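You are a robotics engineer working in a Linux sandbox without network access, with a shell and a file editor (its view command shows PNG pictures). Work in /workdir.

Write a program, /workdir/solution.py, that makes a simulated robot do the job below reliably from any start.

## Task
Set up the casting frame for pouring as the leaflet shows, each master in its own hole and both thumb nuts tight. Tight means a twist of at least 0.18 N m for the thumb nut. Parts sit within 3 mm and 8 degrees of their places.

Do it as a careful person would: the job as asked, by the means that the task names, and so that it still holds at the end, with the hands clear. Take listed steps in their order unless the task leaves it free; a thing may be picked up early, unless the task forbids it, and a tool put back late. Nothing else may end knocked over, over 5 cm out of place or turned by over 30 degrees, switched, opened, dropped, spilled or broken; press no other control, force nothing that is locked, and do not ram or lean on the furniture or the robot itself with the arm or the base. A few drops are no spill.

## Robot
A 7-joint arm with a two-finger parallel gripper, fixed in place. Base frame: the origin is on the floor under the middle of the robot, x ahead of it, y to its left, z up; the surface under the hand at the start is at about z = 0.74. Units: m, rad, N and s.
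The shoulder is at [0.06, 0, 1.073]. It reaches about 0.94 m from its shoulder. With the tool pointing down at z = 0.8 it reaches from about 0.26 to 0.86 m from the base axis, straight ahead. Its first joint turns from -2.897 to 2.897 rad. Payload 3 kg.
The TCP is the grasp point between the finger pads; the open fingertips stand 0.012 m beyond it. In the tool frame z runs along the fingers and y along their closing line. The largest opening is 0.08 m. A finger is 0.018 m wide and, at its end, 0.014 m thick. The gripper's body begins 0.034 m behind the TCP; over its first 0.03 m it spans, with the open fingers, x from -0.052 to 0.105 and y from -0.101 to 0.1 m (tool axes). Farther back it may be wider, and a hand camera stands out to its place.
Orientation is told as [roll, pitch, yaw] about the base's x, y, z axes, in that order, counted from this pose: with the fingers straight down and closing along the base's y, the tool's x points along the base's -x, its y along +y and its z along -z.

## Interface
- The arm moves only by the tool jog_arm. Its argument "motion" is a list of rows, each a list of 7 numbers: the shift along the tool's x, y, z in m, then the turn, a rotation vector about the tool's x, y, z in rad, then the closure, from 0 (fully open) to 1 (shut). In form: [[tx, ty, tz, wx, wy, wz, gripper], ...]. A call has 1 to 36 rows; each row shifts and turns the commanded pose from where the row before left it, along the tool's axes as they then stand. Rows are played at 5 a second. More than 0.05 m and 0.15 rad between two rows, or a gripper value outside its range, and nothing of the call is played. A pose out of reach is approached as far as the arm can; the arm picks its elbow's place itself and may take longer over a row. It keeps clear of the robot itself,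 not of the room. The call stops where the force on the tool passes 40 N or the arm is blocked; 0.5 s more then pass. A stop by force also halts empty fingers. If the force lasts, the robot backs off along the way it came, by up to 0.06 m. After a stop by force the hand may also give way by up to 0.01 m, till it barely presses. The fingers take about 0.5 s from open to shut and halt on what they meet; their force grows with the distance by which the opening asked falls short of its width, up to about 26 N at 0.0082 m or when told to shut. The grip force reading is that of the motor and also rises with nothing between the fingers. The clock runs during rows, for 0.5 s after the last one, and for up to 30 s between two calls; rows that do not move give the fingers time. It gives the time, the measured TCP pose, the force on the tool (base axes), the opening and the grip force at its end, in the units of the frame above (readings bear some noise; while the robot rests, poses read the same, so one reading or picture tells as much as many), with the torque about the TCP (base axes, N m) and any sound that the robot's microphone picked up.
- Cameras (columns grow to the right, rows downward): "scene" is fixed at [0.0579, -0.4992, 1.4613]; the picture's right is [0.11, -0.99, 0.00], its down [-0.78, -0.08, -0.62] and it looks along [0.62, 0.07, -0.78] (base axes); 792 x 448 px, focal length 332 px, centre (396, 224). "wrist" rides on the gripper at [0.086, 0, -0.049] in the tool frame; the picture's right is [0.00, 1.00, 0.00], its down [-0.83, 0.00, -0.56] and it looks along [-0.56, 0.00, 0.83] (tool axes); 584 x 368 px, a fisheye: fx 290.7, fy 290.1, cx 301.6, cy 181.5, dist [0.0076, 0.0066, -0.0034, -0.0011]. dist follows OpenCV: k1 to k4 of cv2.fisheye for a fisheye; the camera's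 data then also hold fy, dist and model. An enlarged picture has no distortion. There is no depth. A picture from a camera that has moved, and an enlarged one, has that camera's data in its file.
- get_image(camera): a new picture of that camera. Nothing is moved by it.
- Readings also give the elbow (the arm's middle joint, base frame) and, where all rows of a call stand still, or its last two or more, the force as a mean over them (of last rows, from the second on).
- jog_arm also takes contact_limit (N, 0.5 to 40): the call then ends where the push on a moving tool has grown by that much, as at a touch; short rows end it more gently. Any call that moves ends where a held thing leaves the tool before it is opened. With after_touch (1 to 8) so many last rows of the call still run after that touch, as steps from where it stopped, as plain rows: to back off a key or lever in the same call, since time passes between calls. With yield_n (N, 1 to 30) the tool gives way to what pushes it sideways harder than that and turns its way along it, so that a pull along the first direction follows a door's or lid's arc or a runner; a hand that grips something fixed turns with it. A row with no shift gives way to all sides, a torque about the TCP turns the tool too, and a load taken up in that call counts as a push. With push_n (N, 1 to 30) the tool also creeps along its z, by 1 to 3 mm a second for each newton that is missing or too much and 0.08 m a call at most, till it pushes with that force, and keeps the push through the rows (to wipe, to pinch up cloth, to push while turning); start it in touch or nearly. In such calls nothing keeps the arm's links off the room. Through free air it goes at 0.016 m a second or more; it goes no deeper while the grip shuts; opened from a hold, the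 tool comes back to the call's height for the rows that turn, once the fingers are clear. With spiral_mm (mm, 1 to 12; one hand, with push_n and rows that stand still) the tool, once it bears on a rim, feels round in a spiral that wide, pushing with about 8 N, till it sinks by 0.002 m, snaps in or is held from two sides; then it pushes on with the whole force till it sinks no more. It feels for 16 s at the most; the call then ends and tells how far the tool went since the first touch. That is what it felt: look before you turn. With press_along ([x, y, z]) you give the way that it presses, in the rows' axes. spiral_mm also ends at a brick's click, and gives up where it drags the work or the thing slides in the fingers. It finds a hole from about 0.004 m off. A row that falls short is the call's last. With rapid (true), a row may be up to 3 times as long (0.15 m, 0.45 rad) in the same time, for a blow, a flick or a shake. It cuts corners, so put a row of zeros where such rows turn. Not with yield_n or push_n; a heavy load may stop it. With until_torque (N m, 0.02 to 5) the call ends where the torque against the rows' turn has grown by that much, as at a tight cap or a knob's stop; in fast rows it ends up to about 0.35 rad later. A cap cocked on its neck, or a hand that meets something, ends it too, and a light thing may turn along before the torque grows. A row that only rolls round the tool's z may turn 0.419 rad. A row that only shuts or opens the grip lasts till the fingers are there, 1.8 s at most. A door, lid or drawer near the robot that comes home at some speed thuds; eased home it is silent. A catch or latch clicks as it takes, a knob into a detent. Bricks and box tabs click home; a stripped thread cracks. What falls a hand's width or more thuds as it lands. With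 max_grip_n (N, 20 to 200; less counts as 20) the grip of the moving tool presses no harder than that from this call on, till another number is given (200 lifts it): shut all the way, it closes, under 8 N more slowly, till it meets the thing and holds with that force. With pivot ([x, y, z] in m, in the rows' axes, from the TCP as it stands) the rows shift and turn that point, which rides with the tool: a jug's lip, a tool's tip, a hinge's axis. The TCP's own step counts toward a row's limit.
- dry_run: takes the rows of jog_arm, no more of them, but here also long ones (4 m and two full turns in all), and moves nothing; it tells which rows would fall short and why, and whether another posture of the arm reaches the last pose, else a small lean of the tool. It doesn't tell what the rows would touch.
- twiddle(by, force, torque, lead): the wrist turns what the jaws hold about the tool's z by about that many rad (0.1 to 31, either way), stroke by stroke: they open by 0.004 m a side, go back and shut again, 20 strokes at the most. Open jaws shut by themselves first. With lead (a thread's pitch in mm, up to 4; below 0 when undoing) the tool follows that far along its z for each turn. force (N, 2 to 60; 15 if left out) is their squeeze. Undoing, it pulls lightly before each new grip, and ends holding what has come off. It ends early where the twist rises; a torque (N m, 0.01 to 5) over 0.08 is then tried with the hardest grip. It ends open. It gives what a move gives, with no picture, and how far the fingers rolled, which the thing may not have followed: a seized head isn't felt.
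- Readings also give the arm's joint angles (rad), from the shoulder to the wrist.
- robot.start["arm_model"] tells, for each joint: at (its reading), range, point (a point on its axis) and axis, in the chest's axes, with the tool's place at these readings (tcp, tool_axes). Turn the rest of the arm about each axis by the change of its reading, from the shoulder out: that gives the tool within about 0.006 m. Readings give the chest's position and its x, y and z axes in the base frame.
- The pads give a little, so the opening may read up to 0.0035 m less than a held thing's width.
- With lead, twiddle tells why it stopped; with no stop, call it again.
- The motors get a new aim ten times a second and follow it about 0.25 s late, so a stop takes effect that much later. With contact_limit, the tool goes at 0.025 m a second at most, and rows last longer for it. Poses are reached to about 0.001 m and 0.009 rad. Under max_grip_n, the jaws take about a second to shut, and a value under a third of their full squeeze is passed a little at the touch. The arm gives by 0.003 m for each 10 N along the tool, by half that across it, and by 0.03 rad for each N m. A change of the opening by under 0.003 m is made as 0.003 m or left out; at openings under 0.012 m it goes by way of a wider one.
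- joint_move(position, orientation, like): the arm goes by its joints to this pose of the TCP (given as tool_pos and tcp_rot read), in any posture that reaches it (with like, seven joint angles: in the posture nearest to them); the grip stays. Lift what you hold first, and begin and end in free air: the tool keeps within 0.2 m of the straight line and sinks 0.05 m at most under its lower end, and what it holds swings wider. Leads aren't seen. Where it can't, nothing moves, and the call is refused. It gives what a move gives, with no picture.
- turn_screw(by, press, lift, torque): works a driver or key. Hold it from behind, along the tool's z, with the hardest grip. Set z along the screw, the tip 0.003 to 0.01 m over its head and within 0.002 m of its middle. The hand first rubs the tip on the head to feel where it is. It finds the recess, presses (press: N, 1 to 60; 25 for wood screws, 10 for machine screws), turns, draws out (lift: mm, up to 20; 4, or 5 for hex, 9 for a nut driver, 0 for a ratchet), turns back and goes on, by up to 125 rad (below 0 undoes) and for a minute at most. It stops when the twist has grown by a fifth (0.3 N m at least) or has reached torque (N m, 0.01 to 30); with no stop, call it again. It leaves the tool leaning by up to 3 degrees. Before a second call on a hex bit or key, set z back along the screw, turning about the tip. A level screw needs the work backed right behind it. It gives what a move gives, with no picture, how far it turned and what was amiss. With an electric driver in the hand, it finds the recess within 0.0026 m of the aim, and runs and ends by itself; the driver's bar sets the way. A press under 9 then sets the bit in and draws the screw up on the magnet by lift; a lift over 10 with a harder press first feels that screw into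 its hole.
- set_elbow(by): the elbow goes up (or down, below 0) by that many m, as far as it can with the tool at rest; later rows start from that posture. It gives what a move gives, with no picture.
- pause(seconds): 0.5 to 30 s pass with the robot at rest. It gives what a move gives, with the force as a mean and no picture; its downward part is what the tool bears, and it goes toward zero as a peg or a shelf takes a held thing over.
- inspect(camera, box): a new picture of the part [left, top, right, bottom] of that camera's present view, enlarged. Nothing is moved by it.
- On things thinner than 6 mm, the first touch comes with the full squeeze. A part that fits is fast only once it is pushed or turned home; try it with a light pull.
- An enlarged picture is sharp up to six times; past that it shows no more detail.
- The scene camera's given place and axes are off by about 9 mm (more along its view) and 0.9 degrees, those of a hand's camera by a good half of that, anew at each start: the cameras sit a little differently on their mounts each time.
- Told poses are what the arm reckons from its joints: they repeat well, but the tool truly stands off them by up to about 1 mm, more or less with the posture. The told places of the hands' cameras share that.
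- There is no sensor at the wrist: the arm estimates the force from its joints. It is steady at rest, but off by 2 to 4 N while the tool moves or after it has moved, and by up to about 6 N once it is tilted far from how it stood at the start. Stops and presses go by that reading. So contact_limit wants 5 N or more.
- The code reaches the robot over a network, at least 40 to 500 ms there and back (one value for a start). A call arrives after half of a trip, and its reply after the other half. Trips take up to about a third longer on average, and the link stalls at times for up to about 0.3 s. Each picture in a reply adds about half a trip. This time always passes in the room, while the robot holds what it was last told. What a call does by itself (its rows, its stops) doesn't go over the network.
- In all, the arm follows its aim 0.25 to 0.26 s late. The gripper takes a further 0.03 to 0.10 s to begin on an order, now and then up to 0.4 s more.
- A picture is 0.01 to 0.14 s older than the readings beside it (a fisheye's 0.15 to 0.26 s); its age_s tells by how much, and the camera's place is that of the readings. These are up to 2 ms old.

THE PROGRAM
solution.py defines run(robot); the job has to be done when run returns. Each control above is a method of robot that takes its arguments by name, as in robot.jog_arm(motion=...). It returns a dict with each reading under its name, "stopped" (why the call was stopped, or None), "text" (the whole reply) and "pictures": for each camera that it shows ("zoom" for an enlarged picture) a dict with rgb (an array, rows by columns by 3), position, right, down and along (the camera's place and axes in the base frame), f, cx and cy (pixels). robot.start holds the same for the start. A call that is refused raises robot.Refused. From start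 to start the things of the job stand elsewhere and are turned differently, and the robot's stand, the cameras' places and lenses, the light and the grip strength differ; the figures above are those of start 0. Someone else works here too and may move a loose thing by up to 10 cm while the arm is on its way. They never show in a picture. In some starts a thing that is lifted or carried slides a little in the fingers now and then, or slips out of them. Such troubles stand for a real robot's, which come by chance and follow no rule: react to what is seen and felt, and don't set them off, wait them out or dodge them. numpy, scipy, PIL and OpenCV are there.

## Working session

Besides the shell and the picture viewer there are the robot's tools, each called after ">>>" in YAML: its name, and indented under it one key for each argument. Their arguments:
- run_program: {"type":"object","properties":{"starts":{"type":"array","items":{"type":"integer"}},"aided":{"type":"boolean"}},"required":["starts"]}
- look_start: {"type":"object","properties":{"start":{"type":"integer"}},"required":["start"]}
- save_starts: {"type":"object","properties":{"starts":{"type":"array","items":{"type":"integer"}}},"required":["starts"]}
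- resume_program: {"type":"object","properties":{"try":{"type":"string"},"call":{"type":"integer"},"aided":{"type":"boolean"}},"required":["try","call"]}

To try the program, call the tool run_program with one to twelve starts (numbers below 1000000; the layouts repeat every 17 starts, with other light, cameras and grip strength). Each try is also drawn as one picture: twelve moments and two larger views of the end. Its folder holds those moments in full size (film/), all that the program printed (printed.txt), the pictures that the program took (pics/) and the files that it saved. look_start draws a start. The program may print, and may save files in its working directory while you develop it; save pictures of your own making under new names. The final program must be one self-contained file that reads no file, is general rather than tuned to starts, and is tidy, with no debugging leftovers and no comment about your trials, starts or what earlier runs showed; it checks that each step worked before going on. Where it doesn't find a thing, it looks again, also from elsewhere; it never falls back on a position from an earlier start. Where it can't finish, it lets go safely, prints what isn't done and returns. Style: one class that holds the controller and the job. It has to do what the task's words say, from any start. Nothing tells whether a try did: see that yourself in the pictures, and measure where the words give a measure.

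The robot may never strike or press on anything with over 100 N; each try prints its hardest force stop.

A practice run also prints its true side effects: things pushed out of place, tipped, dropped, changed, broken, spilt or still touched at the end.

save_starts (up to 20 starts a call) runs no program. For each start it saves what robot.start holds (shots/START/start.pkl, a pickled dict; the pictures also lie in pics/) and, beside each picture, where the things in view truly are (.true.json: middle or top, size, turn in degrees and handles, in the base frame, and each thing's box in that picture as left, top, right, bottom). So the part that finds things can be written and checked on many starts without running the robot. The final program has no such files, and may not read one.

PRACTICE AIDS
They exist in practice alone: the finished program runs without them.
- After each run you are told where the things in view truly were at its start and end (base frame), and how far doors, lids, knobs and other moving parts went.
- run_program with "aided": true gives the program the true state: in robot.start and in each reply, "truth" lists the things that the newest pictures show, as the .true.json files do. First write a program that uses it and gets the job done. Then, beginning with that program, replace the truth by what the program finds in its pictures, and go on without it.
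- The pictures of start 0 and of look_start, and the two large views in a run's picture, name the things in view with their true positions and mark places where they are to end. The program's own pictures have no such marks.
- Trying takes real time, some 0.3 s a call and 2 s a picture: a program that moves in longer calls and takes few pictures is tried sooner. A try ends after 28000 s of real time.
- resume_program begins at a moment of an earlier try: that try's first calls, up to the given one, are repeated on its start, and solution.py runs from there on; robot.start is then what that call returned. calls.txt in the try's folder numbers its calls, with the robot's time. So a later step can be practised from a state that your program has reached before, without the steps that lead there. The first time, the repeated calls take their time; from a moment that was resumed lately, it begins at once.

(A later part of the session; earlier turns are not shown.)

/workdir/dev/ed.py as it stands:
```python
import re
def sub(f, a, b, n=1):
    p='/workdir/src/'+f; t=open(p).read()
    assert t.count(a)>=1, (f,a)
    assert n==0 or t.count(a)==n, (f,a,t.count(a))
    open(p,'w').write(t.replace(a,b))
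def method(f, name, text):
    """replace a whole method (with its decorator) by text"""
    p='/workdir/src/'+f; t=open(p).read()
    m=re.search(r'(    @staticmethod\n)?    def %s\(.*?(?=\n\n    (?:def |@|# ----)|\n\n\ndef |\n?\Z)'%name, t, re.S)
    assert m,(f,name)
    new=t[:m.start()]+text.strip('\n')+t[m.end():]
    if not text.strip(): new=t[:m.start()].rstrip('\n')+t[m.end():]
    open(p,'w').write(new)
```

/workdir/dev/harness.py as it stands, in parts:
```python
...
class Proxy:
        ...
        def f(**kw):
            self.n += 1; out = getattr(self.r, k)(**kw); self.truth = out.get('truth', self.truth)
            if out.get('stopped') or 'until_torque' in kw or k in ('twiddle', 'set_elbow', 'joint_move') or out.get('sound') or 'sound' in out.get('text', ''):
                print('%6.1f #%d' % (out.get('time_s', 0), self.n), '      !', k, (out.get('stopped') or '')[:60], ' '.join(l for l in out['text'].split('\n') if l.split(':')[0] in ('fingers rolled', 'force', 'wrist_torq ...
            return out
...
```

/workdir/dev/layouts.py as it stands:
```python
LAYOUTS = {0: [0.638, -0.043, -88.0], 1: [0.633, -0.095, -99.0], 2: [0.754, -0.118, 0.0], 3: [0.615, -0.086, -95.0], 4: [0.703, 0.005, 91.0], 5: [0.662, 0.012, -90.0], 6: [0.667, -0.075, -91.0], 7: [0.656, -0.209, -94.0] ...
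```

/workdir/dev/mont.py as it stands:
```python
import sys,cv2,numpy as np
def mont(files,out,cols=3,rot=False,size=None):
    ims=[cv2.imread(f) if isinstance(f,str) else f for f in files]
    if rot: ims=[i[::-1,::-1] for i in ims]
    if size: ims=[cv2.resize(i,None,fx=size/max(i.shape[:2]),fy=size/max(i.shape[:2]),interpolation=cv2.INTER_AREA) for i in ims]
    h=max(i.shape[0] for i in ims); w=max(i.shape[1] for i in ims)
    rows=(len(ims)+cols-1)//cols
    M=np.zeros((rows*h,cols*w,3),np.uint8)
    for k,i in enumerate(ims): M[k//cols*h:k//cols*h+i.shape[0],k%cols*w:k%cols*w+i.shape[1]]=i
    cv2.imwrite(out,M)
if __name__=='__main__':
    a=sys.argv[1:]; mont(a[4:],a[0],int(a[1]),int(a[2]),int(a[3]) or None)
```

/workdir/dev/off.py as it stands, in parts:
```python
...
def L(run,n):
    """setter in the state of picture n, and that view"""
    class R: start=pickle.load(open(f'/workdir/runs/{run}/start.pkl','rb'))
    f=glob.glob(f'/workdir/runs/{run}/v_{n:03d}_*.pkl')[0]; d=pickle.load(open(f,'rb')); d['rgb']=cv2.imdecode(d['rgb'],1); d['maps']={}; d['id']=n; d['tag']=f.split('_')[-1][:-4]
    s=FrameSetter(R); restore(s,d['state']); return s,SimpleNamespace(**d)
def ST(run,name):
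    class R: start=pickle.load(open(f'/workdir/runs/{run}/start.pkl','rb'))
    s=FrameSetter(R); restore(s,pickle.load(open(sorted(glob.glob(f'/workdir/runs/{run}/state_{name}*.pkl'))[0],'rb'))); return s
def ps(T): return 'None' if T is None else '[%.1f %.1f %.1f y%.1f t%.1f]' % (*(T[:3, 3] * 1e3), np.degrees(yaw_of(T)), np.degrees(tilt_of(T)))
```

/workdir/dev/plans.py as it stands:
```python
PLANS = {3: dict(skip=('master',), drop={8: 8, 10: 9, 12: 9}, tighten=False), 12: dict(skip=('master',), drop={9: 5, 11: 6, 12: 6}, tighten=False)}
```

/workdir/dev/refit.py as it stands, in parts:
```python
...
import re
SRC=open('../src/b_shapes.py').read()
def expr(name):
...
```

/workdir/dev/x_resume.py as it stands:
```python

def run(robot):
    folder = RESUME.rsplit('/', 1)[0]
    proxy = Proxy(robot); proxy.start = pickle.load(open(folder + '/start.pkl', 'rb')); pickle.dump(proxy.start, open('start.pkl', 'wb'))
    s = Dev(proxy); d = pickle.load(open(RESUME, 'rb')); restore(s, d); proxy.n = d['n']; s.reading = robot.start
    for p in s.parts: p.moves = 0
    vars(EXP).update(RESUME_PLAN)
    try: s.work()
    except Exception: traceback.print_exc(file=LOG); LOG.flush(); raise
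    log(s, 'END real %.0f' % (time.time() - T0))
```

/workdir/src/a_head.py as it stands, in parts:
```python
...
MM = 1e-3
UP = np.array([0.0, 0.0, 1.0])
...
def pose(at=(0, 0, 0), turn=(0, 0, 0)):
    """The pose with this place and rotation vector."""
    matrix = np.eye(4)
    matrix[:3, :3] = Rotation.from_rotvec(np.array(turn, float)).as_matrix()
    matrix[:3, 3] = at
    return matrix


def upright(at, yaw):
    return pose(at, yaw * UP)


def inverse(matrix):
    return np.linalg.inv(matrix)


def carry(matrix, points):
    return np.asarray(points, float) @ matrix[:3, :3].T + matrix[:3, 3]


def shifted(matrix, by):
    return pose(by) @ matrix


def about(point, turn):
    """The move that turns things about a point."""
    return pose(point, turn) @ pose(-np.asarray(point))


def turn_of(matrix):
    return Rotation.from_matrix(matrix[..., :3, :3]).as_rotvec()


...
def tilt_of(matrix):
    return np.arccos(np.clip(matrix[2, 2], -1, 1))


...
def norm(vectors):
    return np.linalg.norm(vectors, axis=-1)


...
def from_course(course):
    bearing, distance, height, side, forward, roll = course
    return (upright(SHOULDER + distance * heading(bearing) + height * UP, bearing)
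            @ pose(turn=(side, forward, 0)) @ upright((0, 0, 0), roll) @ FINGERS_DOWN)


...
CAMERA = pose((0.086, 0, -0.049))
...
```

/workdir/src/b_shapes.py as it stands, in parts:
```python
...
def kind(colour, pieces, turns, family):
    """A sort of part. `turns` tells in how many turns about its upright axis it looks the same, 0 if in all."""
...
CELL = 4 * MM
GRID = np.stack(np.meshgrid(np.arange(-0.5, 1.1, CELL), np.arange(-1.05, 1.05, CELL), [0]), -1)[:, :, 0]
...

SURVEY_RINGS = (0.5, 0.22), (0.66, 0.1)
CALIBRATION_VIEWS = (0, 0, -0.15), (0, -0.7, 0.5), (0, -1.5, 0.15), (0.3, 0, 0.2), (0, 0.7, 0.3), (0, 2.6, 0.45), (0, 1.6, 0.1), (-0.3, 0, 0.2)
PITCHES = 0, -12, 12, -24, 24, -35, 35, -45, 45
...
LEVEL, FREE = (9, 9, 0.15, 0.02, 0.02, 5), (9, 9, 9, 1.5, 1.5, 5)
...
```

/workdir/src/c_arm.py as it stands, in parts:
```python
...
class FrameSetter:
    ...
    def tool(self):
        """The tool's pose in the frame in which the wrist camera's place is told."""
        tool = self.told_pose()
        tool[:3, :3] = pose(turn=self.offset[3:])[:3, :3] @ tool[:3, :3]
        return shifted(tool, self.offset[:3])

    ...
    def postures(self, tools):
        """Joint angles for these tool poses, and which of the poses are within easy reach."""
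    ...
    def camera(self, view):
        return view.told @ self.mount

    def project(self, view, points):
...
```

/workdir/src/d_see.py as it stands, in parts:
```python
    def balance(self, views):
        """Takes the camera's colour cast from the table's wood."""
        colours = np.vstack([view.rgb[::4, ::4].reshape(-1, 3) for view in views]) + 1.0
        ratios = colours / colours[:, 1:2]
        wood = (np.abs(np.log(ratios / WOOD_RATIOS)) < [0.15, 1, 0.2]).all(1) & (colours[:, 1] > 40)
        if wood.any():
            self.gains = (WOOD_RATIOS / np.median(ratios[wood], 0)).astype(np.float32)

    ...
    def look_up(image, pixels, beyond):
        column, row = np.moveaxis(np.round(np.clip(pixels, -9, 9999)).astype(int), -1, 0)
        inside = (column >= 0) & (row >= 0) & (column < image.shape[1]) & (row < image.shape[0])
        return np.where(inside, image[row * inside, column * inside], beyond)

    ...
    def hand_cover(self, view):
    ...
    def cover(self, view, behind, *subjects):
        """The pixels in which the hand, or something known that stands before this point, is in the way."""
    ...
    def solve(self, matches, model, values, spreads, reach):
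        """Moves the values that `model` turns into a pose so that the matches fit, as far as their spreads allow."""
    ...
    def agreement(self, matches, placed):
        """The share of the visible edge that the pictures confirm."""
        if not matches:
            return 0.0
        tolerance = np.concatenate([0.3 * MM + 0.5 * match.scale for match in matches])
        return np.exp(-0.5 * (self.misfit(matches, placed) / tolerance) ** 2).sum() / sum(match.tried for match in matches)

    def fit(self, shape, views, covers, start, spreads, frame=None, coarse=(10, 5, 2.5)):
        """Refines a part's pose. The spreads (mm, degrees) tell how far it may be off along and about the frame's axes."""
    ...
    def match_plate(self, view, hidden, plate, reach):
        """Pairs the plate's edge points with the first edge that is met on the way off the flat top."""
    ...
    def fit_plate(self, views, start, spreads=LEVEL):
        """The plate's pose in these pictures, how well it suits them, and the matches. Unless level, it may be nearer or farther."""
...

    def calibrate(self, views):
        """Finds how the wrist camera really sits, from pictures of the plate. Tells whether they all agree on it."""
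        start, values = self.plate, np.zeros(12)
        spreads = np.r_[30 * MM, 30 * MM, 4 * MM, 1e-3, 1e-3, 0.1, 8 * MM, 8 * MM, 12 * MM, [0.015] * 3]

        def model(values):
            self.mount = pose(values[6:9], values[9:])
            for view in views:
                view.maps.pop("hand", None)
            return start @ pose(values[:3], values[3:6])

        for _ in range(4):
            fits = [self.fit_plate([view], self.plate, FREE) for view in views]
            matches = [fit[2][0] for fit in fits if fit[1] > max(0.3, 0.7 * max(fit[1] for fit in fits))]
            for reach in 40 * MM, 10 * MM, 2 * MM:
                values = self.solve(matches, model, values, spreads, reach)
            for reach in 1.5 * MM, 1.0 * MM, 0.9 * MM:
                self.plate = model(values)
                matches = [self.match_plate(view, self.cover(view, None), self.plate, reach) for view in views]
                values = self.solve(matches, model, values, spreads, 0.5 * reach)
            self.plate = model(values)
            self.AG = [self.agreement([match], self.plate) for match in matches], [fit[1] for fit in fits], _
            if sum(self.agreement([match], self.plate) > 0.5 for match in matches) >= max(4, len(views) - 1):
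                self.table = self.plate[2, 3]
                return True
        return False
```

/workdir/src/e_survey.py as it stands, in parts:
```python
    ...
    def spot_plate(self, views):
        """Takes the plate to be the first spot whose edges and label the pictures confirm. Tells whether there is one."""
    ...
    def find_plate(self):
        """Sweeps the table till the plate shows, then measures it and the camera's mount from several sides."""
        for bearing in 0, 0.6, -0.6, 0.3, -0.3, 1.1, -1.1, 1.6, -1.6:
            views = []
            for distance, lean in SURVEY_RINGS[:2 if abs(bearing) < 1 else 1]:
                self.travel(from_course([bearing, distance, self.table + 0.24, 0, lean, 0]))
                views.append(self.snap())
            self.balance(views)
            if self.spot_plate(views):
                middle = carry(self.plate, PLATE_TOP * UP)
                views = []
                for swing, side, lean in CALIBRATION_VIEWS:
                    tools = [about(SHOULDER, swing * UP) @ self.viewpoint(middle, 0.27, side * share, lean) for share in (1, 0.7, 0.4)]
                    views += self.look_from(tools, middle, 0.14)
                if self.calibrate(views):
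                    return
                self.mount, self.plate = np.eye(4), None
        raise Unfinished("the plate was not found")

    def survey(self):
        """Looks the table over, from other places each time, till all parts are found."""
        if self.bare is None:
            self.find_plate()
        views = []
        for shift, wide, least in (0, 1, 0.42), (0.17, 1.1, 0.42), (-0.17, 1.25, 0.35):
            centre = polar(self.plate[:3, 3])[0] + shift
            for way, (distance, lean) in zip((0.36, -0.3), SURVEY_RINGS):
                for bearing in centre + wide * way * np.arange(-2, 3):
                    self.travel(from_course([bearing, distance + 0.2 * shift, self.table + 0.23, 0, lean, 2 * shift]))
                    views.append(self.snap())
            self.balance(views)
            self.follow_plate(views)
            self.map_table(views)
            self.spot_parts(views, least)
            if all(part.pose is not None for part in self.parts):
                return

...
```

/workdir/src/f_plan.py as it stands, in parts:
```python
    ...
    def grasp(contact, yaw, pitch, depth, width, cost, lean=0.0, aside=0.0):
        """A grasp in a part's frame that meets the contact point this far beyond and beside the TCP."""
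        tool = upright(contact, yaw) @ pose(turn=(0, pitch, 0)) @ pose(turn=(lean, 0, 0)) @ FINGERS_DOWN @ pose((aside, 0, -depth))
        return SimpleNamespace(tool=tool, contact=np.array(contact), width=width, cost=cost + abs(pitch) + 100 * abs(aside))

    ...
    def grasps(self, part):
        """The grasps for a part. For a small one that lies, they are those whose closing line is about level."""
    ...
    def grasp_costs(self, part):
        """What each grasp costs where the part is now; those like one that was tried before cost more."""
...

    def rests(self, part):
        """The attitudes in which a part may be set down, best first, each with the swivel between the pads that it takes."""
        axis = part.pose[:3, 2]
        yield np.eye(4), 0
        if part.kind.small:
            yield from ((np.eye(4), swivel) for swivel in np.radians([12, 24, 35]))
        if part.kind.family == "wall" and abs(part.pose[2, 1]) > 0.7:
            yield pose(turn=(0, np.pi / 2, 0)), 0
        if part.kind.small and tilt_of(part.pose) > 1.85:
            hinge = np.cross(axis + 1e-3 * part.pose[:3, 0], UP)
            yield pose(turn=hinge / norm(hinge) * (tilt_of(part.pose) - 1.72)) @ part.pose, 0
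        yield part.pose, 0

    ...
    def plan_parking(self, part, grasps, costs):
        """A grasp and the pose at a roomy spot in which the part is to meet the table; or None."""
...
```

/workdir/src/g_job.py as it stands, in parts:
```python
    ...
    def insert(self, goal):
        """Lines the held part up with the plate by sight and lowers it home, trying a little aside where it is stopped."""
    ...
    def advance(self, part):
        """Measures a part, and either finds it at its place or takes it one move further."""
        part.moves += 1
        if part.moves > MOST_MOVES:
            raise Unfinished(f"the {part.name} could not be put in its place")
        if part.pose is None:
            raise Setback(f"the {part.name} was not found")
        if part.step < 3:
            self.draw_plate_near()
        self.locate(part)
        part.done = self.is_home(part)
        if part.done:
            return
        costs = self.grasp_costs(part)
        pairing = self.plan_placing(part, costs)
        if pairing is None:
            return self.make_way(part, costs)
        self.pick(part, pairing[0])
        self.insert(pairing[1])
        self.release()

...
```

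```bash
cd /workdir && cat > /tmp/e1.py <<'E'
import sys; sys.path.insert(0,'/workdir/dev')
from ed import *
method('d_see.py','calibrate','''    def calibrate(self, views):
        """Finds how the wrist camera really sits, from pictures of the plate. Tells whether most of them agree on it."""
        start, values = self.plate, np.zeros(12)
        spreads = np.r_[30 * MM, 30 * MM, 4 * MM, 1e-3, 1e-3, 0.1, 8 * MM, 8 * MM, 12 * MM, [0.015] * 3]

        def model(values):
            self.mount = pose(values[6:9], values[9:])
            return start @ pose(values[:3], values[3:6])

        for _ in range(3):
            fits = [self.fit_plate([view], self.plate, FREE) for view in views]
            matches = [fit[2][0] for fit in fits if fit[1] > 0.5]
            for reach in 40 * MM, 10 * MM, 2 * MM:
                values = self.solve(matches, model, values, spreads, reach)
            for reach in 1.5 * MM, 1.0 * MM, 0.9 * MM:
                self.plate = model(values)
                for view in views:
                    view.maps.pop("hand", None)
                matches = [self.match_plate(view, self.cover(view, None), self.plate, reach) for view in views]
                values = self.solve(matches, model, values, spreads, 0.5 * reach)
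            self.plate = model(values)
            agreeing = sum(self.agreement([match], self.plate) > 0.5 for match in matches)
            if agreeing == len(views):
                break
        return agreeing > max(3, 0.7 * len(views))
''')
sub('e_survey.py','''                if self.calibrate(views):
                    return
''','''                if self.calibrate(views):
                    self.table = self.plate[2, 3]
                    return
''')
E
python3 /tmp/e1.py; cat > dev/t62.py <<'E'
from off import *
from multiprocessing import Pool
def one(a):
    run,seed=a
    fs=sorted(glob.glob(f'/workdir/runs/{run}/v_*_findplate.pkl')); ids=[int(f.split('/v_')[1][:3]) for f in fs]
    vs=[L(run,i) for i in ids]
    fish=[v for s,v in vs if v.dist is not None][-2:]; views=[v for s,v in vs if v.dist is None]
    s=vs[0][0]; ref=L(run,ids[-1]+1)[0]
    if run=='023_start12': ref.mount=pose(np.array([2.8,2.8,-13.7])*MM,np.array([-11.6,5.7,-.1])*MM); ref.plate=upright((.6449,-.0082,.7395),np.radians(-82.1))
    g=np.random.default_rng(seed); x=g.normal(size=6); x*=4.6/norm(x)
    new=pose(x[:3]*[4,4,7]*MM,x[3:]*0.006)
    for v in fish+views: v.told=v.told@ref.mount@inverse(new)
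    s.balance(fish); t=time.time()
    found=s.spot_plate(fish)
    txt='%-13s %s %s'%(run,np.round(new[:3,3]*1e3),np.round(turn_of(new)*1e3))
    if not found: return txt+' NOT SPOTTED'
    d0=(s.plate-ref.plate)[:3,3]*1e3
    ok=s.calibrate(views); e=inverse(new)@s.mount
    return txt+' spot %s %s err %s %s plate %s %.0fs'%(np.round(d0),ok,np.round(e[:3,3]*1e3,1),np.round(turn_of(e)*1e3,1),np.round((s.plate-ref.plate)[:3,3]*1e3,1),time.time()-t)
if __name__=='__main__':
    runs=['017_start2','017_start7','018_start8','020_start200','020_start201','020_start202','020_start203','021_start5','021_start9','023_start12','023_start3']
    for r in Pool(2).imap(one,[(r,k*20+i) for i,r in enumerate(runs) for k in range(5)]): print(r,flush=True)
E
cd dev && python3 t62.py
```

```text
017_start2    [ 2. -3. 22.] [  3. -16.  11.] spot [-5. -0. -0.] True err [-0.1  0.   0. ] [-0.   0.3 -0.1] plate [-0.  0.  0.] 6s
017_start2    [-3. 11. 22.] [ 4.  6. -7.] spot [-20.   0.  -0.] True err [-0.  -0.1  0. ] [-0.2  0.1  0.2] plate [ 0. -0. -0.] 6s
017_start2    [ -9.  -8. -10.] [  9. -12. -12.] spot [15. 11. -0.] True err [-0.1 -0.   0.1] [0.  0.2 0.2] plate [ 0. -0. -0.] 6s
017_start2    [-8. -3. 10.] [-14. -14.  12.] spot [-4. 10. -0.] True err [-0.   0.2 -0. ] [ 0.5  0.  -0.1] plate [ 0. -0.  0.] 6s
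017_start2    [ 5. -2. -6.] [-10. -10.  21.] spot [ 5. -5. -0.] True err [-0.1  0.1  0. ] [ 0.3  0.3 -0.1] plate [ 0.  0. -0.] 6s
017_start7    [3. 8. 6.] [-19.  13.   6.] spot [-16.  -9.  -0.] True err [ 0.  -0.9 -0. ] [-3.4 -0.2 -0.1] plate [ 0.  -0.  -0.2] 6s
017_start7    [  2.   9. -19.] [15. -0. -7.] spot [ 4. -4. -0.] True err [-0.2 -1.4  0.1] [-5.   0.5  0.1] plate [ 0.  -0.  -0.3] 7s
017_start7    [-10.   2.  -0.] [  6. -17.  14.] spot [ 3. 10. -0.] True err [-0.1 -1.2  0. ] [-4.3  0.2 -0.2] plate [ 0.  -0.  -0.2] 6s
017_start7    [-4. -7. 13.] [-11. -18.   7.] spot [-1.  4. -0.] True err [-0.1 -0.8 -0.1] [-3.   0.1 -0.2] plate [ 0.  -0.  -0.1] 6s
017_start7    [  6.   8. -13.] [ 8. 19.  1.] spot [ -1. -13.  -0.] True err [-0.  -1.2  0. ] [-4.1  0.1 -0.2] plate [-0.  -0.1 -0.2] 6s
018_start8    [ 1. -3. -4.] [-20.  15.  10.] spot [ 2. -5.  0.] True err [ 0.1  0.3 -0. ] [ 1.1 -0.3 -0.1] plate [-0. -0.  0.] 6s
018_start8    [ -8.  -7. -13.] [ -5.  13. -14.] spot [ 9. 13.  0.] True err [ 0.1  0.2 -0. ] [ 0.8 -0.3 -0. ] plate [ 0. -0.  0.] 6s
018_start8    [ 2. -7.  8.] [  9. -19. -13.] spot [1. 6. 0.] True err [-0.  -0.  -0.1] [-0.1  0.1  0. ] plate [ 0.  -0.   0.1] 6s
018_start8    [ -9. -13.  -7.] [ -6. -12.  -4.] spot [ 3. 18.  0.] True err [ 0.   0.2 -0. ] [ 0.7 -0.1 -0.1] plate [ 0. -0.  0.] 6s
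018_start8    [12.  7. 13.] [-10.  -6.  -8.] spot [ -7. -16.   0.] True err [ 0.   0.1 -0.1] [ 0.2 -0.  -0. ] plate [ 0. -0.  0.] 6s
020_start200  [ 11. -14.   4.] [-5. -4. -2.] spot [  8. -10.   1.] True err [-0.   0.1 -0.1] [0.3 0.2 0.1] plate [-0.  -0.   0.1] 6s
020_start200  [ 3.  1. -1.] [-20.   4. -18.] spot [-7. -3.  1.] True err [-0.   0.1 -0.1] [0.5 0.  0.1] plate [ 0.  -0.   0.1] 6s
020_start200  [ 2.  5. -7.] [-10. -21.  10.] spot [-3.  2.  1.] True err [-0.1 -0.1 -0. ] [-0.3  0.4  0. ] plate [-0. -0.  0.] 6s
020_start200  [  4.  13. -16.] [-1. 10.  9.] spot [-4. -9.  1.] True err [-0.  -0.1  0. ] [-0.5  0.   0. ] plate [-0. -0. -0.] 6s
020_start200  [-12.  -3.  -1.] [  5. -13.  15.] spot [ 5. 13.  1.] True err [-0.  -0.1  0. ] [-0.4  0.1  0. ] plate [-0. -0. -0.] 6s
020_start201  [-5. -1. 21.] [  7. -18.  -0.] spot [-6.  8.  1.] True err [-0.7 -0.5  0. ] [-1.6  2.5  0.5] plate [-0.   0.  -0.1] 6s
020_start201  [ 13.   3. -20.] [-3. -5. -3.] spot [  5. -12.   1.] True err [-0.8 -0.5  0.1] [-1.6  2.8  0.3] plate [-0.  -0.  -0.1] 6s
020_start201  [13.  1.  5.] [15. 11.  8.] spot [  1. -17.   1.] True err [-0.6 -0.5  0. ] [-1.7  2.1  0.4] plate [ 0.  -0.  -0.1] 6s
020_start201  [ -4.  -1. -19.] [ 7. 15. 14.] spot [13. -3.  1.] True err [-0.5 -0.4  0.1] [-1.3  1.7  0.1] plate [-0.  -0.  -0.1] 6s
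020_start201  [ -9.  -2. -23.] [  9. -10.  -1.] spot [16. 11.  1.] True err [-0.6 -0.3  0. ] [-1.1  2.2  0.4] plate [ 0.  -0.  -0.1] 6s
020_start202  [ -7. -12.  -4.] [ 6. 16.  2.] spot [14.  2.  1.] True err [0. 0. 0.] [ 0.2  0.  -0.1] plate [-0.  0. -0.] 6s
020_start202  [ 3. -0. -7.] [-25.   0.  10.] spot [-4. -6.  1.] True err [-0.1  0.1  0. ] [0.5 0.2 0. ] plate [-0.  0. -0.] 6s
020_start202  [ -7. -10.   4.] [20. -3.  6.] spot [13.  6.  1.] True err [-0.1 -0.1  0.1] [-0.4  0.3  0. ] plate [-0.   0.  -0.1] 6s
020_start202  [-8.  1. 16.] [-17.  -7.  -8.] spot [-14.  10.   1.] True err [-0.   0.1 -0. ] [ 0.3  0.1 -0. ] plate [-0. -0.  0.] 6s
020_start202  [ 11.  -9. -14.] [-12.  -1.   5.] spot [ 12. -13.   1.] True err [-0.1  0.1  0. ] [0.4 0.4 0. ] plate [-0. -0.  0.] 6s
020_start203  [  5.   9. -22.] [-1.  8. 10.] spot [ 5. -7.  1.] True err [ 0.1 -0.1  0. ] [-0.4 -0.3  0.1] plate [-0.  0. -0.] 7s
020_start203  [ -8. -13.   9.] [10.  9. -3.] spot [ 6. 12.  1.] True err [ 0.1  0.1 -0.1] [ 0.1 -0.4  0.1] plate [0.  0.  0.1] 6s
020_start203  [-4.  9. -4.] [  8. -13. -16.] spot [-7.  7.  1.] True err [ 0.  -0.3 -0. ] [-0.9  0.   0.2] plate [-0.  0.  0.] 7s
020_start203  [ 4. -4. -6.] [-12. -15. -17.] spot [3. 4. 1.] True err [-0.   0.1 -0. ] [0.3 0.1 0.2] plate [-0.  0.  0.] 7s
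020_start203  [-14.  -2.  10.] [  9. -10.   7.] spot [-12.  12.   1.] True err [ 0.1 -0.1 -0. ] [-0.5 -0.2  0.1] plate [ 0. -0. -0.] 7s
021_start5    [ 0.  4. -6.] [-17.  -9. -19.] spot [-5.  5. -0.] True err [-0.   0.2 -0. ] [0.5 0.1 0.3] plate [0.  0.  0.1] 7s
021_start5    [10.  6. 14.] [-13.  11.  -2.] spot [-16. -13.  -0.] True err [ 0.   0.4 -0.1] [ 1.2 -0.1  0.1] plate [0.  0.  0.1] 7s
021_start5    [ -4.   1. -19.] [-17. -12.  -7.] spot [ 2.  8. -0.] True err [-0.1  0.4  0. ] [ 1.4  0.3 -0.2] plate [-0.  0. -0.] 7s
021_start5    [-6.  0. -2.] [-6. 22. 13.] spot [-1. -2. -0.] True err [ 0.1  0.2 -0.1] [ 0.7 -0.3 -0.1] plate [-0.  -0.   0.1] 7s
021_start5    [ 5. -1.  8.] [ 22. -10.  -9.] spot [ 2. -2. -0.] True err [-0.2 -0.3 -0. ] [-1.2  0.6  0.5] plate [0.  0.  0.1] 7s
021_start9    [ -9.  -7. -13.] [ -3. -18.  -1.] spot [12. 13.  1.] True err [0.  0.1 0. ] [ 0.3 -0.1  0.1] plate [ 0. -0. -0.] 7s
021_start9    [-13.   1.  -4.] [-9.  5. 15.] spot [-1.  9.  1.] True err [ 0.1  0.1 -0. ] [ 0.3 -0.2  0.1] plate [ 0. -0. -0.] 7s
021_start9    [-3. 11.  3.] [ 17.   2. -13.] spot [-8.  1.  1.] True err [-0.  -0.2  0.1] [-0.7  0.1  0.4] plate [ 0.  -0.  -0.1] 7s
021_start9    [13.  6.  9.] [ 0. 14.  8.] spot [-10. -19.   1.] True err [ 0. -0.  0.] [-0.1 -0.1  0.2] plate [ 0. -0. -0.] 7s
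021_start9    [ -8.  -6. -19.] [ 7. -6. 14.] spot [17.  6.  1.] True err [0. 0. 0.] [ 0.1 -0.1  0. ] plate [ 0. -0. -0.] 7s
023_start12   [ -6.   2. -23.] [ 8. 14. -5.] spot [11.  0.  0.] True err [-0.  -0.5  0.1] [-1.9  0.1 -0. ] plate [ 0.   0.  -0.1] 8s
023_start12   [-14.   2. -10.] [ -9.   3. -12.] spot [ 1. 11.  0.] True err [ 0.  0. -0.] [-0.  -0.1 -0. ] plate [0.  0.  0.1] 8s
023_start12   [ 5. 12.  4.] [-19.   2.   1.] spot [-17.  -6.   0.] True err [-0.1 -0.   0. ] [-0.3  0.1 -0.3] plate [ 0.1  0.  -0. ] 8s
023_start12   [ 4.  2. 24.] [ -8. -13.   8.] spot [-11.  -0.   0.] True err [-0.1 -0.1  0. ] [-0.4  0.2 -0.3] plate [0. 0. 0.] 8s
023_start12   [-6. -3. 22.] [ 5. 16.  6.] spot [-3. -1.  0.] True err [ 0.  -0.2  0. ] [-1.  -0.1 -0.2] plate [0. 0. 0.] 8s
023_start3    [-13.  -8. -16.] [ 5. -4.  2.] spot [16. 13.  0.] True err [ 0.  -0.1 -0. ] [-0.2 -0.   0.1] plate [-0. -0. -0.] 8s
023_start3    [  9.   4. -10.] [-2. -3. 21.] spot [  1. -10.   0.] True err [-0.1 -0.  -0. ] [-0.   0.3  0. ] plate [ 0. -0. -0.] 8s
023_start3    [ 4. -4.  9.] [-16.  19.  -2.] spot [ -5. -11.   0.] True err [-0.   0.1 -0. ] [0.3 0.  0. ] plate [-0. -0.  0.] 8s
023_start3    [-1. -7. 12.] [ -5.  16. -16.] spot [-0. -6.  0.] True err [ 0.   0.1 -0. ] [ 0.3 -0.   0.1] plate [-0. -0.  0.] 8s
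023_start3    [17. -4. -2.] [ 7. -4.  0.] spot [  7. -17.   0.] True err [-0.  0.  0.] [ 0.1  0.2 -0. ] plate [-0.  0. -0.] 8s
```

```bash
cd /workdir && cut -c1-200 runs/023_start3/log.txt | grep -v " lower False\| fit v\|fit_plate\|empty_hand" | awk '{print}' | tail -60; ls runs/023_start3 | grep state | tail -20; cat dev/rs.sh; cat dev/t43.py
```

```text
2668.4 #1314  fit_anew v475 [500.2 446.4 753.9 y-84.2 t180.0] 0.88
2668.4 #1314  plan_parking thumb nut at [-0.1  2.  -2.6] pitch 160 w 30.0 goal [644.0 434.0 753.9 y5.8 t180.0]
2683.7 #1324  pick width 29.4 force [0.3, -1.8, -1.2] [-2.6 -0.   1.7] [-118.3  114.3  -20.8]
2690.1 #1326  measure_held [-2.1 -0.3  1.6] [-118.2  114.   -20.7] TRUE d[-0.8 -0.3 -0.2] tilt 180 vs 180
2698.1 #1331       ! jog_arm stopped in row 9: the force on the tool changed by as much a force: [0.7, -0.1, 0.6] wrist_torque: [-0.25, 0.24, 0.18] width: 0.0294
2704.6 #1335  set_down 
2704.6 #1335  ===== thumb nut move 6 14 real 2296
2714.7 #1341  fit_anew v480 [643.3 434.1 753.7 y4.8 t180.0] 0.83
2714.7 #1341  plan_parking thumb nut at [-1.8 -0.7 -2.6] pitch 160 w 30.0 goal [500.0 414.0 753.9 y94.8 t180.0]
2730.2 #1351  pick width 28.8 force [0.7, -1.4, -0.3] [-2.9 -0.   1.5] [171.3  31.4  29.5]
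2735.2 #1352       ! jog_arm stopped in row 23: the held thing left the tool; the command force: [-0.2, -0.2, -0.2] wrist_torque: [-0.25, -0.07, 0.2] width: 0.0 heard: thud
2735.2 #1352  SETBACK in travel the thumb nut slipped out of the fingers
2765.2 #1374  spot_parts v484 missing [] tilted ['cone[794.6 -177.3 742.8 y-44.9 t58.5]']
2765.2 #1374  ===== review
2789.7 #1380  is_home True [0.4 -0.7 7.8 y-0.0 t0.3]
2789.7 #1380  review []
2789.7 #1380  ===== thumb nut move 7 14 real 2372
2802.6 #1386  fit_anew v497 [512.6 428.9 753.9 y16.1 t180.0] 0.83
2802.6 #1386  plan_parking thumb nut at [-1.4 -1.4 -2.6] pitch 160 w 30.0 goal [372.0 394.0 753.9 y121.1 t180.0]
2818.2 #1396  pick width 28.6 force [-0.2, -1.4, -2.2] [-3.2 -0.   1.7] [157.9  63.7  28.2]
2824.8 #1398  measure_held [-2.5 -0.3  1.7] [158.1  64.   28.4] TRUE d[-1.8 -0.1  0.1] tilt 180 vs 180
2832.7 #1403       ! jog_arm stopped in row 6: the force on the tool changed by as much a force: [-0.6, 0.0, 0.0] wrist_torque: [-0.33, -0.12, 0.23] width: 0.0286
2839.2 #1407  set_down 
2839.2 #1407  ===== thumb nut move 8 14 real 2412
2849.8 #1413  fit_anew v502 [371.8 394.3 754.0 y9.3 t180.0] 0.80
2849.8 #1413  plan_parking thumb nut at [-1.8 -0.7 -2.6] pitch 160 w 30.0 goal [436.0 294.0 753.9 y84.3 t180.0]
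2865.5 #1423  pick width 28.6 force [0.1, -1.8, -1.9] [-2.4  0.   2.3] [170.9  31.6  30.2]
2871.2 #1425  measure_held [-2.4 -0.3  2.3] [170.7  31.7  30.6] TRUE d[-1.2 -0.  -0.5] tilt 180 vs 180
2879.0 #1430       ! jog_arm stopped in row 7: the force on the tool changed by as much a force: [-0.1, -0.3, 0.3] wrist_torque: [-0.17, 0.07, 0.17] width: 0.0286
2885.8 #1434  set_down 
2885.8 #1434  ===== thumb nut move 9 14 real 2451
2895.6 #1440  fit_anew v507 [436.2 294.6 753.9 y82.3 t180.0] 0.86
2895.6 #1440  plan_parking thumb nut at [-0.3 -2.  -2.6] pitch 160 w 30.0 goal [368.0 430.0 753.9 y157.3 t180.0]
2911.2 #1450  pick width 16.6 force [-0.1, -0.8, -0.6] [-2.9  0.   1.6] [125.  108.4  21.8]
2916.5 #1452  measure_held [-5.8 -0.4  9.9] [127.  107.1  21.9] TRUE d[-1.5  0.5 -0.3] tilt 180 vs 179
2923.5 #1456       ! jog_arm stopped in row 9: the force on the tool changed by as much a force: [-0.9, -0.2, 0.1] wrist_torque: [-0.14, 0.01, 0.17] width: 0.0168
2929.9 #1460  set_down 
2929.9 #1460  ===== thumb nut move 10 14 real 2485
2940.8 #1466  fit_anew v512 [368.0 430.3 753.9 y160.1 t180.0] 0.85
2940.8 #1466  plan_parking thumb nut at [ 1.8 -0.9 -2.6] pitch 160 w 30.0 goal [424.0 306.0 753.9 y-139.9 t180.0]
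2956.1 #1476  pick width 29.2 force [0.1, -1.3, -3.1] [-2.7  0.   2.1] [ 37.6 155.9   6.6]
2957.6 #1477       ! jog_arm stopped in row 5: the held thing left the tool; the commande force: [0.2, 0.0, -1.4] wrist_torque: [-0.22, 0.04, 0.09] width: 0.0
2957.6 #1477  SETBACK in travel the thumb nut slipped out of the fingers
2993.8 #1501       ! joint_move  force: [0.0, 0.1, -0.4] wrist_torque: [-0.16, 0.0, 0.13] width: 0.0798 joint angles: [-0.74, 0.492, -0.019, 1.62, 0.01, 1.133, -0.003]
2993.8 #1501  change_posture 
2993.8 #1502  spot_parts v516 missing ['thumb nut'] tilted ['cone[775.3 -192.3 755.2 y129.5 t102.0]']
3035.4 #1522  spot_parts v516 missing [] tilted ['cone[775.9 -193.7 752.6 y126.2 t101.8]', 'thumb nut[364.4 445.8 753.9 y16.3 t180.0]']
3035.4 #1522  ===== review
3064.6 #1528  is_home True [0.4 -0.8 7.7 y-0.0 t0.1]
3064.6 #1528  review []
3064.6 #1528  ===== thumb nut move 11 14 real 2611
3078.5 #1534  fit_anew v539 [364.7 446.5 753.9 y15.4 t180.0] 0.83
3078.5 #1534  plan_parking thumb nut at [ 3.3  0.1 -2.2] pitch 132 w 30.0 goal [503.1 421.1 756.8 y50.7 t98.5]
3097.6 #1544  pick width 28.6 force [0.6, -1.6, -2.0] [1.3 0.  3.4] [163.4   3.2  72.9]
3103.1 #1546  measure_held [ 1.5 -0.1  3.5] [162.    1.8  73.4] TRUE d[-1.   0.1  0.7] tilt 99 vs 98
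3111.5 #1551       ! jog_arm stopped in row 9: the force on the tool changed by as much a force: [0.4, -1.6, 1.1] wrist_torque: [-0.18, 0.07, 0.23] width: 0.0286
3117.9 #1555  set_down 
3117.9 #1555  ===== stand_clear
3121.9 #1558  stand_clear long wall [-1.4 0.4 0.1 y0.1 t0.2] long wall [-0.1 0.3 0.3 y0.1 t0.1] short wall [0.1 -0.2 -0.2 y-0.1 t0.8] short wall [-0.1 -0.6 -0.1 y-0.2 t0.4] clamp bar [-0.3 -0.3 0.3 y-
3121.9 #1558  END real 2662
state_1308_advance.pkl
state_1314_plan_placing.pkl
state_1335_advance.pkl
state_1341_plan_placing.pkl
state_1352_empty_hand.pkl
state_1374_review.pkl
state_1380_advance.pkl
state_1386_plan_placing.pkl
state_1407_advance.pkl
state_1413_plan_placing.pkl
state_1434_advance.pkl
state_1440_plan_placing.pkl
state_1460_advance.pkl
state_1466_plan_placing.pkl
state_1477_empty_hand.pkl
state_1522_review.pkl
state_1528_advance.pkl
state_1534_plan_placing.pkl
state_1555_empty_hand.pkl
state_end.pkl
# rs.sh run state plan
cd /workdir; (cat dev/layouts.py dev/plans.py dev/x_exp.py; echo "RESUME = '$(ls /workdir/runs/$1/state_$2*.pkl | head -1)'; RESUME_PLAN = $3; MOST_SETBACKS = ${4:-4}"; cat dev/x_resume.py) > dev/x_all.py; ./build.sh dev dev/x_all.py; date
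# t43.py run:first_survey_pic:name ... : survey offline, then plan for the loose parts of that name
from off import *
ims=[]
def topview(s,p,tools,pull=None):
    c=carry(p.pose,p.kind.middle); o,m=s.relief(c,margins=(1,1)); im=cv2.applyColorMap(np.uint8(np.clip((m[0]-s.table)*2500,0,255)),cv2.COLORMAP_BONE)
    px=lambda q: tuple(np.round((q-o)[:2]*1e3).astype(int).tolist())
    for q in carry(p.pose,p.kind.skin[::23]): cv2.circle(im,px(q),0,(0,200,0),-1)
    for t,op in tools:
        for q in carry(t,(HAND+op*HAND_TRAVEL)[:2*len(FINGER)+500:3]): cv2.circle(im,px(q),0,(0,0,255),-1)
        if pull is not None: cv2.arrowedLine(im,px(t[:3,3]),px(t[:3,3]+pull),(0,255,255),2)
    return np.ascontiguousarray(im.transpose(1,0,2)[::-1,::-1])
def plan(s,p):
    t0=time.time(); costs=s.grasp_costs(p); r=s.plan_placing(p,costs); print(' ',p.name,ps(p.pose),'grasps',np.isfinite(costs).sum(),end=' ')
    if r: print('place',r[0].contact*1e3); return topview(s,p,[(p.pose@r[0].tool,r[0].width)])
    r=s.plan_parking(p,s.grasps(p),costs)
    if r: print('park',r[0].contact*1e3,ps(r[1]),'%.0fs'%(time.time()-t0)); return topview(s,p,[(p.pose@r[0].tool,r[0].width)])
    r=s.plan_raking(p); print('rake',r and (ps(r[0]@FINGERS_DOWN),r[1]*1e3,r[2]),'%.0fs'%(time.time()-t0))
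    return topview(s,p,[(r[0],r[2])] if r else [],r and r[1])
if __name__=='__main__':
  for a in sys.argv[1:]:
    run,n0,name=a.split(':'); n0=int(n0); print(a)
    s,_=L(run,n0+9); vs=[L(run,i)[1] for i in range(n0,n0+10)]; s.held=None; s.balance(vs)
    s.follow_plate(vs); s.map_table(vs); s.spot_parts(vs,0.42)
    for p in s.parts:
        if name in p.name and not p.done and p.pose is not None: p.tried=[]; ims.append(plan(s,p))
  mont(ims,'../m.png',3,False,500)
```

```bash
cd /workdir/dev && cat > t63.py <<'E'
from off import *
s,v=L('023_start3',11)
print(v.tag,v.rgb.shape)
def cover(courses):
    n=np.zeros(GRID.shape[:2])
    tools=[from_course(c) for c in courses]
    print(s.postures(tools)[1].astype(int))
    for t in tools:
        v.told=t@CAMERA; v.tool=t; v.maps={}; v.opening=.08
        P=GRID+(0.75)*UP
        near=norm(P-s.camera(v)[:3,3])<0.6
        n+=near*(s.look_up(s.hand_cover(v),s.project(v,P),1)==0)
    return n
def sweep(shift,wide,rings):
    return [[shift+wide*way*k,d,.97,0,lean,2*shift] for way,(d,lean) in zip((.36,-.3),rings) for k in range(-2,3)]
a=cover(sweep(0,1,SURVEY_RINGS)); b=cover(sweep(.17,1.1,((.4,.35),(.69,.1)))); c=cover(sweep(-.17,1.25,((.466,.22),(.626,.1))))
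ims=[]
for n in a,b,c:
    im=cv2.applyColorMap(np.uint8(np.minimum(n,5)*50),cv2.COLORMAP_JET)
    for r in .26,.3,.4,.9: cv2.circle(im,(int(.56/CELL),int(1.05/CELL)),int(r/CELL),(255,255,255),1)
    ims.append(im)
st=ST('023_start3','end'); ims.append(cv2.cvtColor(st.bare*255,cv2.COLOR_GRAY2BGR))
cv2.imwrite('../m.png',np.hstack(ims))
E
python3 t63.py
```

```text
survey (368, 584, 3)
[1 1 1 1 1 1 1 1 1 1]
[1 1 1 1 1 1 1 1 1 1]
[1 1 1 1 1 1 1 1 1 1]
```

View /workdir/m.png

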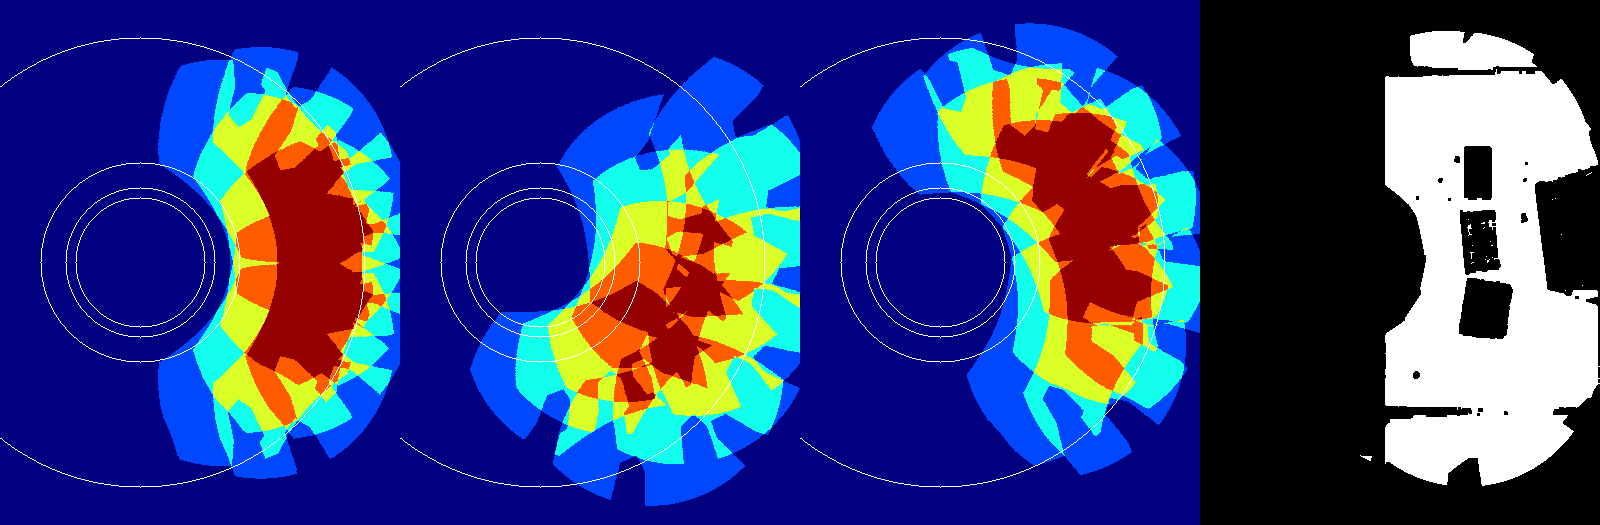

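```bash
cd /workdir && cat > /tmp/e1.py <<'E'
import sys; sys.path.insert(0,'/workdir/dev')
from ed import *
sub('b_shapes.py','''SURVEY_RINGS = (0.5, 0.22), (0.66, 0.1)
''','''# Each sweep over the table: its turn away from the plate, its width, and the distances and leans of its two rings of views.
SWEEPS = (0, 1, ((0.5, 0.22), (0.66, 0.1))), (0.17, 1.1, ((0.4, 0.35), (0.69, 0.1))), (-0.17, 1.25, ((0.45, 0.3), (0.62, 0.1)))
''')
sub('e_survey.py','SURVEY_RINGS[:2 if abs(bearing) < 1 else 1]','SWEEPS[0][2][:2 if abs(bearing) < 1 else 1]')
sub('e_survey.py','''        for shift, wide, least in (0, 1, 0.42), (0.17, 1.1, 0.42), (-0.17, 1.25, 0.35):
''','''        for (shift, wide, rings), least in zip(SWEEPS, (0.42, 0.42, 0.35)):
''')
sub('e_survey.py','zip((0.36, -0.3), SURVEY_RINGS)','zip((0.36, -0.3), rings)')
sub('e_survey.py','[bearing, distance + 0.2 * shift, self.table','[bearing, distance, self.table')
sub('f_plan.py','''    def rests(self, part):''','''    def choose_hinge(self, part):
        """Gives a nut that lies upside down the slightest tilt, towards the side from which the leaning hand gets at it best."""
        def cost(placed):
            part.pose = placed
            return self.grasp_costs(part)[[grasp.tool[2, 2] < 0.72 for grasp in self.grasps(part)]].min()

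        middle, over = carry(part.pose, part.kind.middle), pose(turn=(0, np.pi - 0.003, 0)) @ pose(-part.kind.middle)
        part.pose = min((upright(middle, yaw) @ over for yaw in np.arange(12) * np.pi / 6), key=cost)

    def rests(self, part):''')
sub('f_plan.py','np.cross(axis + 1e-3 * part.pose[:3, 0], UP)','np.cross(part.pose[:3, 2], UP)')
sub('f_plan.py','''        axis = part.pose[:3, 2]
        yield np.eye(4), 0''','''        yield np.eye(4), 0''')
sub('g_job.py','''            return
        costs = self.grasp_costs(part)
        pairing = self.plan_placing''','''            return
        if part.kind.family == "nut" and tilt_of(part.pose) > 3.08:
            self.choose_hinge(part)
        costs = self.grasp_costs(part)
        pairing = self.plan_placing''')
E
python3 /tmp/e1.py; cat > dev/t64.py <<'E'
from off import *
for st in '1314','1341','1386','1413','1440','1466','1534':
    s=ST('023_start3',st+'_plan'); p=s.parts[14]; p.tried=[]; t=time.time()
    s.choose_hinge(p); t1=time.time(); c=s.grasp_costs(p); r=s.plan_parking(p,s.grasps(p),c)
    txt=lambda r:r and 'at %s pitch %.0f %s'%(r[0].tool[:3,3]*1e3,np.degrees(np.arccos(-r[0].tool[2,2])),ps(r[1]))
    print(st,ps(p.pose),txt(r),'%.0fs %.0fs'%(t1-t,time.time()-t1))
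    g=r[1]; ax=g[:3,2]; h=np.cross(ax,UP); g=about(carry(g,p.kind.middle),h/norm(h)*(tilt_of(g)-np.pi/2))@g
    p.pose=shifted(g,(s.table-carry(g,p.kind.corners)[:,2].min())*UP)
    c=s.grasp_costs(p); r=s.plan_parking(p,s.grasps(p),c); print('     ',ps(p.pose),txt(r))
E
cd dev; python3 t64.py; ls /workdir/runs/023_start3 | grep -v "^v_\|^state"
```

```text
1314 [500.2 446.4 753.9 y-90.0 t179.8] at [-3.32  0.   -2.24] pitch 132 [647.5 428.0 756.9 y-60.0 t98.5] 3s 1s
      [647.5 427.9 755.0 y73.6 t90.0] at [-9.47  1.16 16.79] pitch 34 [500.0 418.0 739.9 y75.0 t0.0]
1341 [643.3 434.1 753.7 y-60.0 t179.8] at [-3.32  0.   -2.24] pitch 132 [496.5 408.0 756.9 y-120.0 t98.5] 3s 1s
      [496.5 407.9 755.0 y136.0 t90.0] at [-4.95 -0.   21.94] pitch 55 [432.0 298.0 739.9 y-105.0 t0.0]
1386 [512.6 428.8 753.9 y-90.0 t179.8] at [-3.29  0.4  -2.24] pitch 132 [338.0 473.5 756.9 y150.0 t98.5] 3s 1s
      [337.9 473.5 755.0 y149.9 t90.0] at [-4.99  0.   19.86] pitch 34 [404.0 342.0 739.9 y120.0 t0.0]
1413 [371.8 394.3 754.0 y-90.0 t179.8] at [-0.81 -0.   -2.75] pitch 146 [432.5 300.0 756.9 y120.0 t98.5] 3s 1s
      [432.5 300.1 755.0 y137.6 t90.0] at [-4.99  0.   19.86] pitch 34 [368.0 418.0 739.9 y120.0 t0.0]
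1440 [436.2 294.6 753.9 y-120.0 t179.8] at [-3.29  0.4  -2.24] pitch 132 [363.1 430.9 756.9 y135.0 t98.5] 3s 1s
      [363.1 430.9 755.0 y118.6 t90.0] at [-4.99  0.   19.86] pitch 34 [424.0 310.0 739.9 y105.0 t0.0]
1466 [368.0 430.2 753.9 y-90.0 t179.8] at [-0.81 -0.   -2.75] pitch 146 [420.5 312.0 756.9 y120.0 t98.5] 3s 1s
      [420.5 312.1 755.0 y137.6 t90.0] at [-4.99  0.   19.86] pitch 34 [368.0 438.0 739.9 y120.0 t0.0]
1534 [364.7 446.5 753.9 y-90.0 t179.8] at [-3.32  0.   -2.24] pitch 132 [506.2 419.3 756.9 y-105.0 t98.5] 3s 1s
      [506.2 419.2 755.0 y2.6 t90.0] at [-4.95 -0.   21.94] pitch 55 [416.0 318.0 739.9 y-105.0 t0.0]
calls.txt
film
film.png
log.txt
pics
printed.txt
solution.py
start.pkl
```

```bash
cd /workdir && cat dev/x_exp.py dev/plans.py dev/mk.sh build.sh; cat dev/layouts.py
```

```text
def layout_of(s):
    t = [t for t in s.robot.start['truth'] if 'plate' in t['name']][0]
    return min(LAYOUTS, key=lambda k: norm(np.array(LAYOUTS[k][:2]) - t['centre'][:2]) + abs(LAYOUTS[k][2] - t['yaw']) * 1e-3)
EXP = SimpleNamespace(skip=(), drop={}, tighten=True, over=0.0)
def proceed_some(self):
    if self.unsure:
        self.empty_hand(); self.survey(); self.unsure, self.reviewed = False, -1 if any(part.done for part in self.parts) else 1
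    part = next((part for part in self.parts if not part.done and part.kind.family not in EXP.skip and part.name not in EXP.skip and getattr(part, 'noway', 0) < 2 and part.moves < 12), None)
    if part is None and not EXP.tighten: return True
    progress = len(STEPS) + self.tight if part is None else part.step
    if progress > max(self.reviewed, 2 * ('master' in EXP.skip)):
        self.review(); self.reviewed = max(progress, 1)
    elif part is not None:
        try: self.advance(part)
        except Setback as e:
            part.noway = getattr(part, 'noway', 0) + ('no way' in str(e)); raise
    elif not self.tight: self.tighten_nuts()
    else: return True
    return False
Dev.proceed = proceed_some
plain_insert = Dev.insert
def dropping_insert(self, goal):
    part = self.held; k = [p is part for p in self.parts].index(True)
    if EXP.drop.get(k) is not None:
        row = EXP.drop.pop(k); inner = self.robot.r.jog_arm; log(self, 'DROPPING', part.name, 'in row', row)
        class Loose:
            Refused = self.robot.Refused
            def jog_arm(_, motion, **kw):
                at = min(row, len(motion) - 3); motion = [list(r) for r in motion[:at + 2]]
                for r in motion[at:]: r[6] = 0.0
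                return inner(motion=motion, **kw)
        real, self.robot.r = self.robot.r, Loose()
        check, self.check_hold = self.check_hold, lambda: (_ for _ in ()).throw(KeyError())
        try: plain_insert(self, goal)
        except KeyError: pass
        self.robot.r = real; del self.check_hold
        self.set_opening(0); self.check_hold()
    return plain_insert(self, goal)
Dev.insert = dropping_insert
MOST_SETBACKS, MOST_MOVES = 25, 14
def main(s):
    vars(EXP).update(PLANS.get(layout_of(s), {})); log(s, 'EXP', layout_of(s), EXP)
    s.work()
PLANS = {3: dict(skip=('master',), drop={8: 8, 10: 9, 12: 9}, tighten=False), 12: dict(skip=('master',), drop={9: 5, 11: 6, 12: 6}, tighten=False)}
cd /workdir; cat dev/layouts.py dev/plans.py dev/x_exp.py > dev/x_all.py; ./build.sh dev dev/x_all.py; date
#!/bin/sh
# ./build.sh final | dev [extra.py]
cd /workdir
if [ "$1" = final ]; then cat src/*.py > solution.py; else cat src/*.py dev/harness.py $2 > solution.py; fi
python3 -m py_compile solution.py && wc -l solution.py
LAYOUTS = {0: [0.638, -0.043, -88.0], 1: [0.633, -0.095, -99.0], 2: [0.754, -0.118, 0.0], 3: [0.615, -0.086, -95.0], 4: [0.703, 0.005, 91.0], 5: [0.662, 0.012, -90.0], 6: [0.667, -0.075, -91.0], 7: [0.656, -0.209, -94.0], 8: [0.532, 0.5, -42.0], 9: [0.7, -0.129, -86.0], 10: [0.66, 0.015, -90.0], 11: [0.65, 0.17, -93.0], 12: [0.646, -0.008, -82.0], 13: [0.676, -0.02, 1.0], 14: [0.67, -0.035, -89.0], 15: [0.625, -0.065, -9.0], 16: [0.464, 0.54, -38.0]}
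```

```bash
cd /workdir && cat > /tmp/e1.py <<'E'
import sys; sys.path.insert(0,'/workdir/dev')
from ed import *
sub('f_plan.py','hinge / norm(hinge) * (tilt_of','hinge / (norm(hinge) + 1e-12) * (tilt_of')
E
python3 /tmp/e1.py; echo "PLANS = {k: dict(skip=('master','wall','bar'), drop={13: 4+k%5, 14: 6+k%3}, tighten=False) for k in range(17)}
BUDGET = 1000" > dev/plans.py; sh dev/mk.sh
```

```text
2007 solution.py
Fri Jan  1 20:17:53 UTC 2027
```

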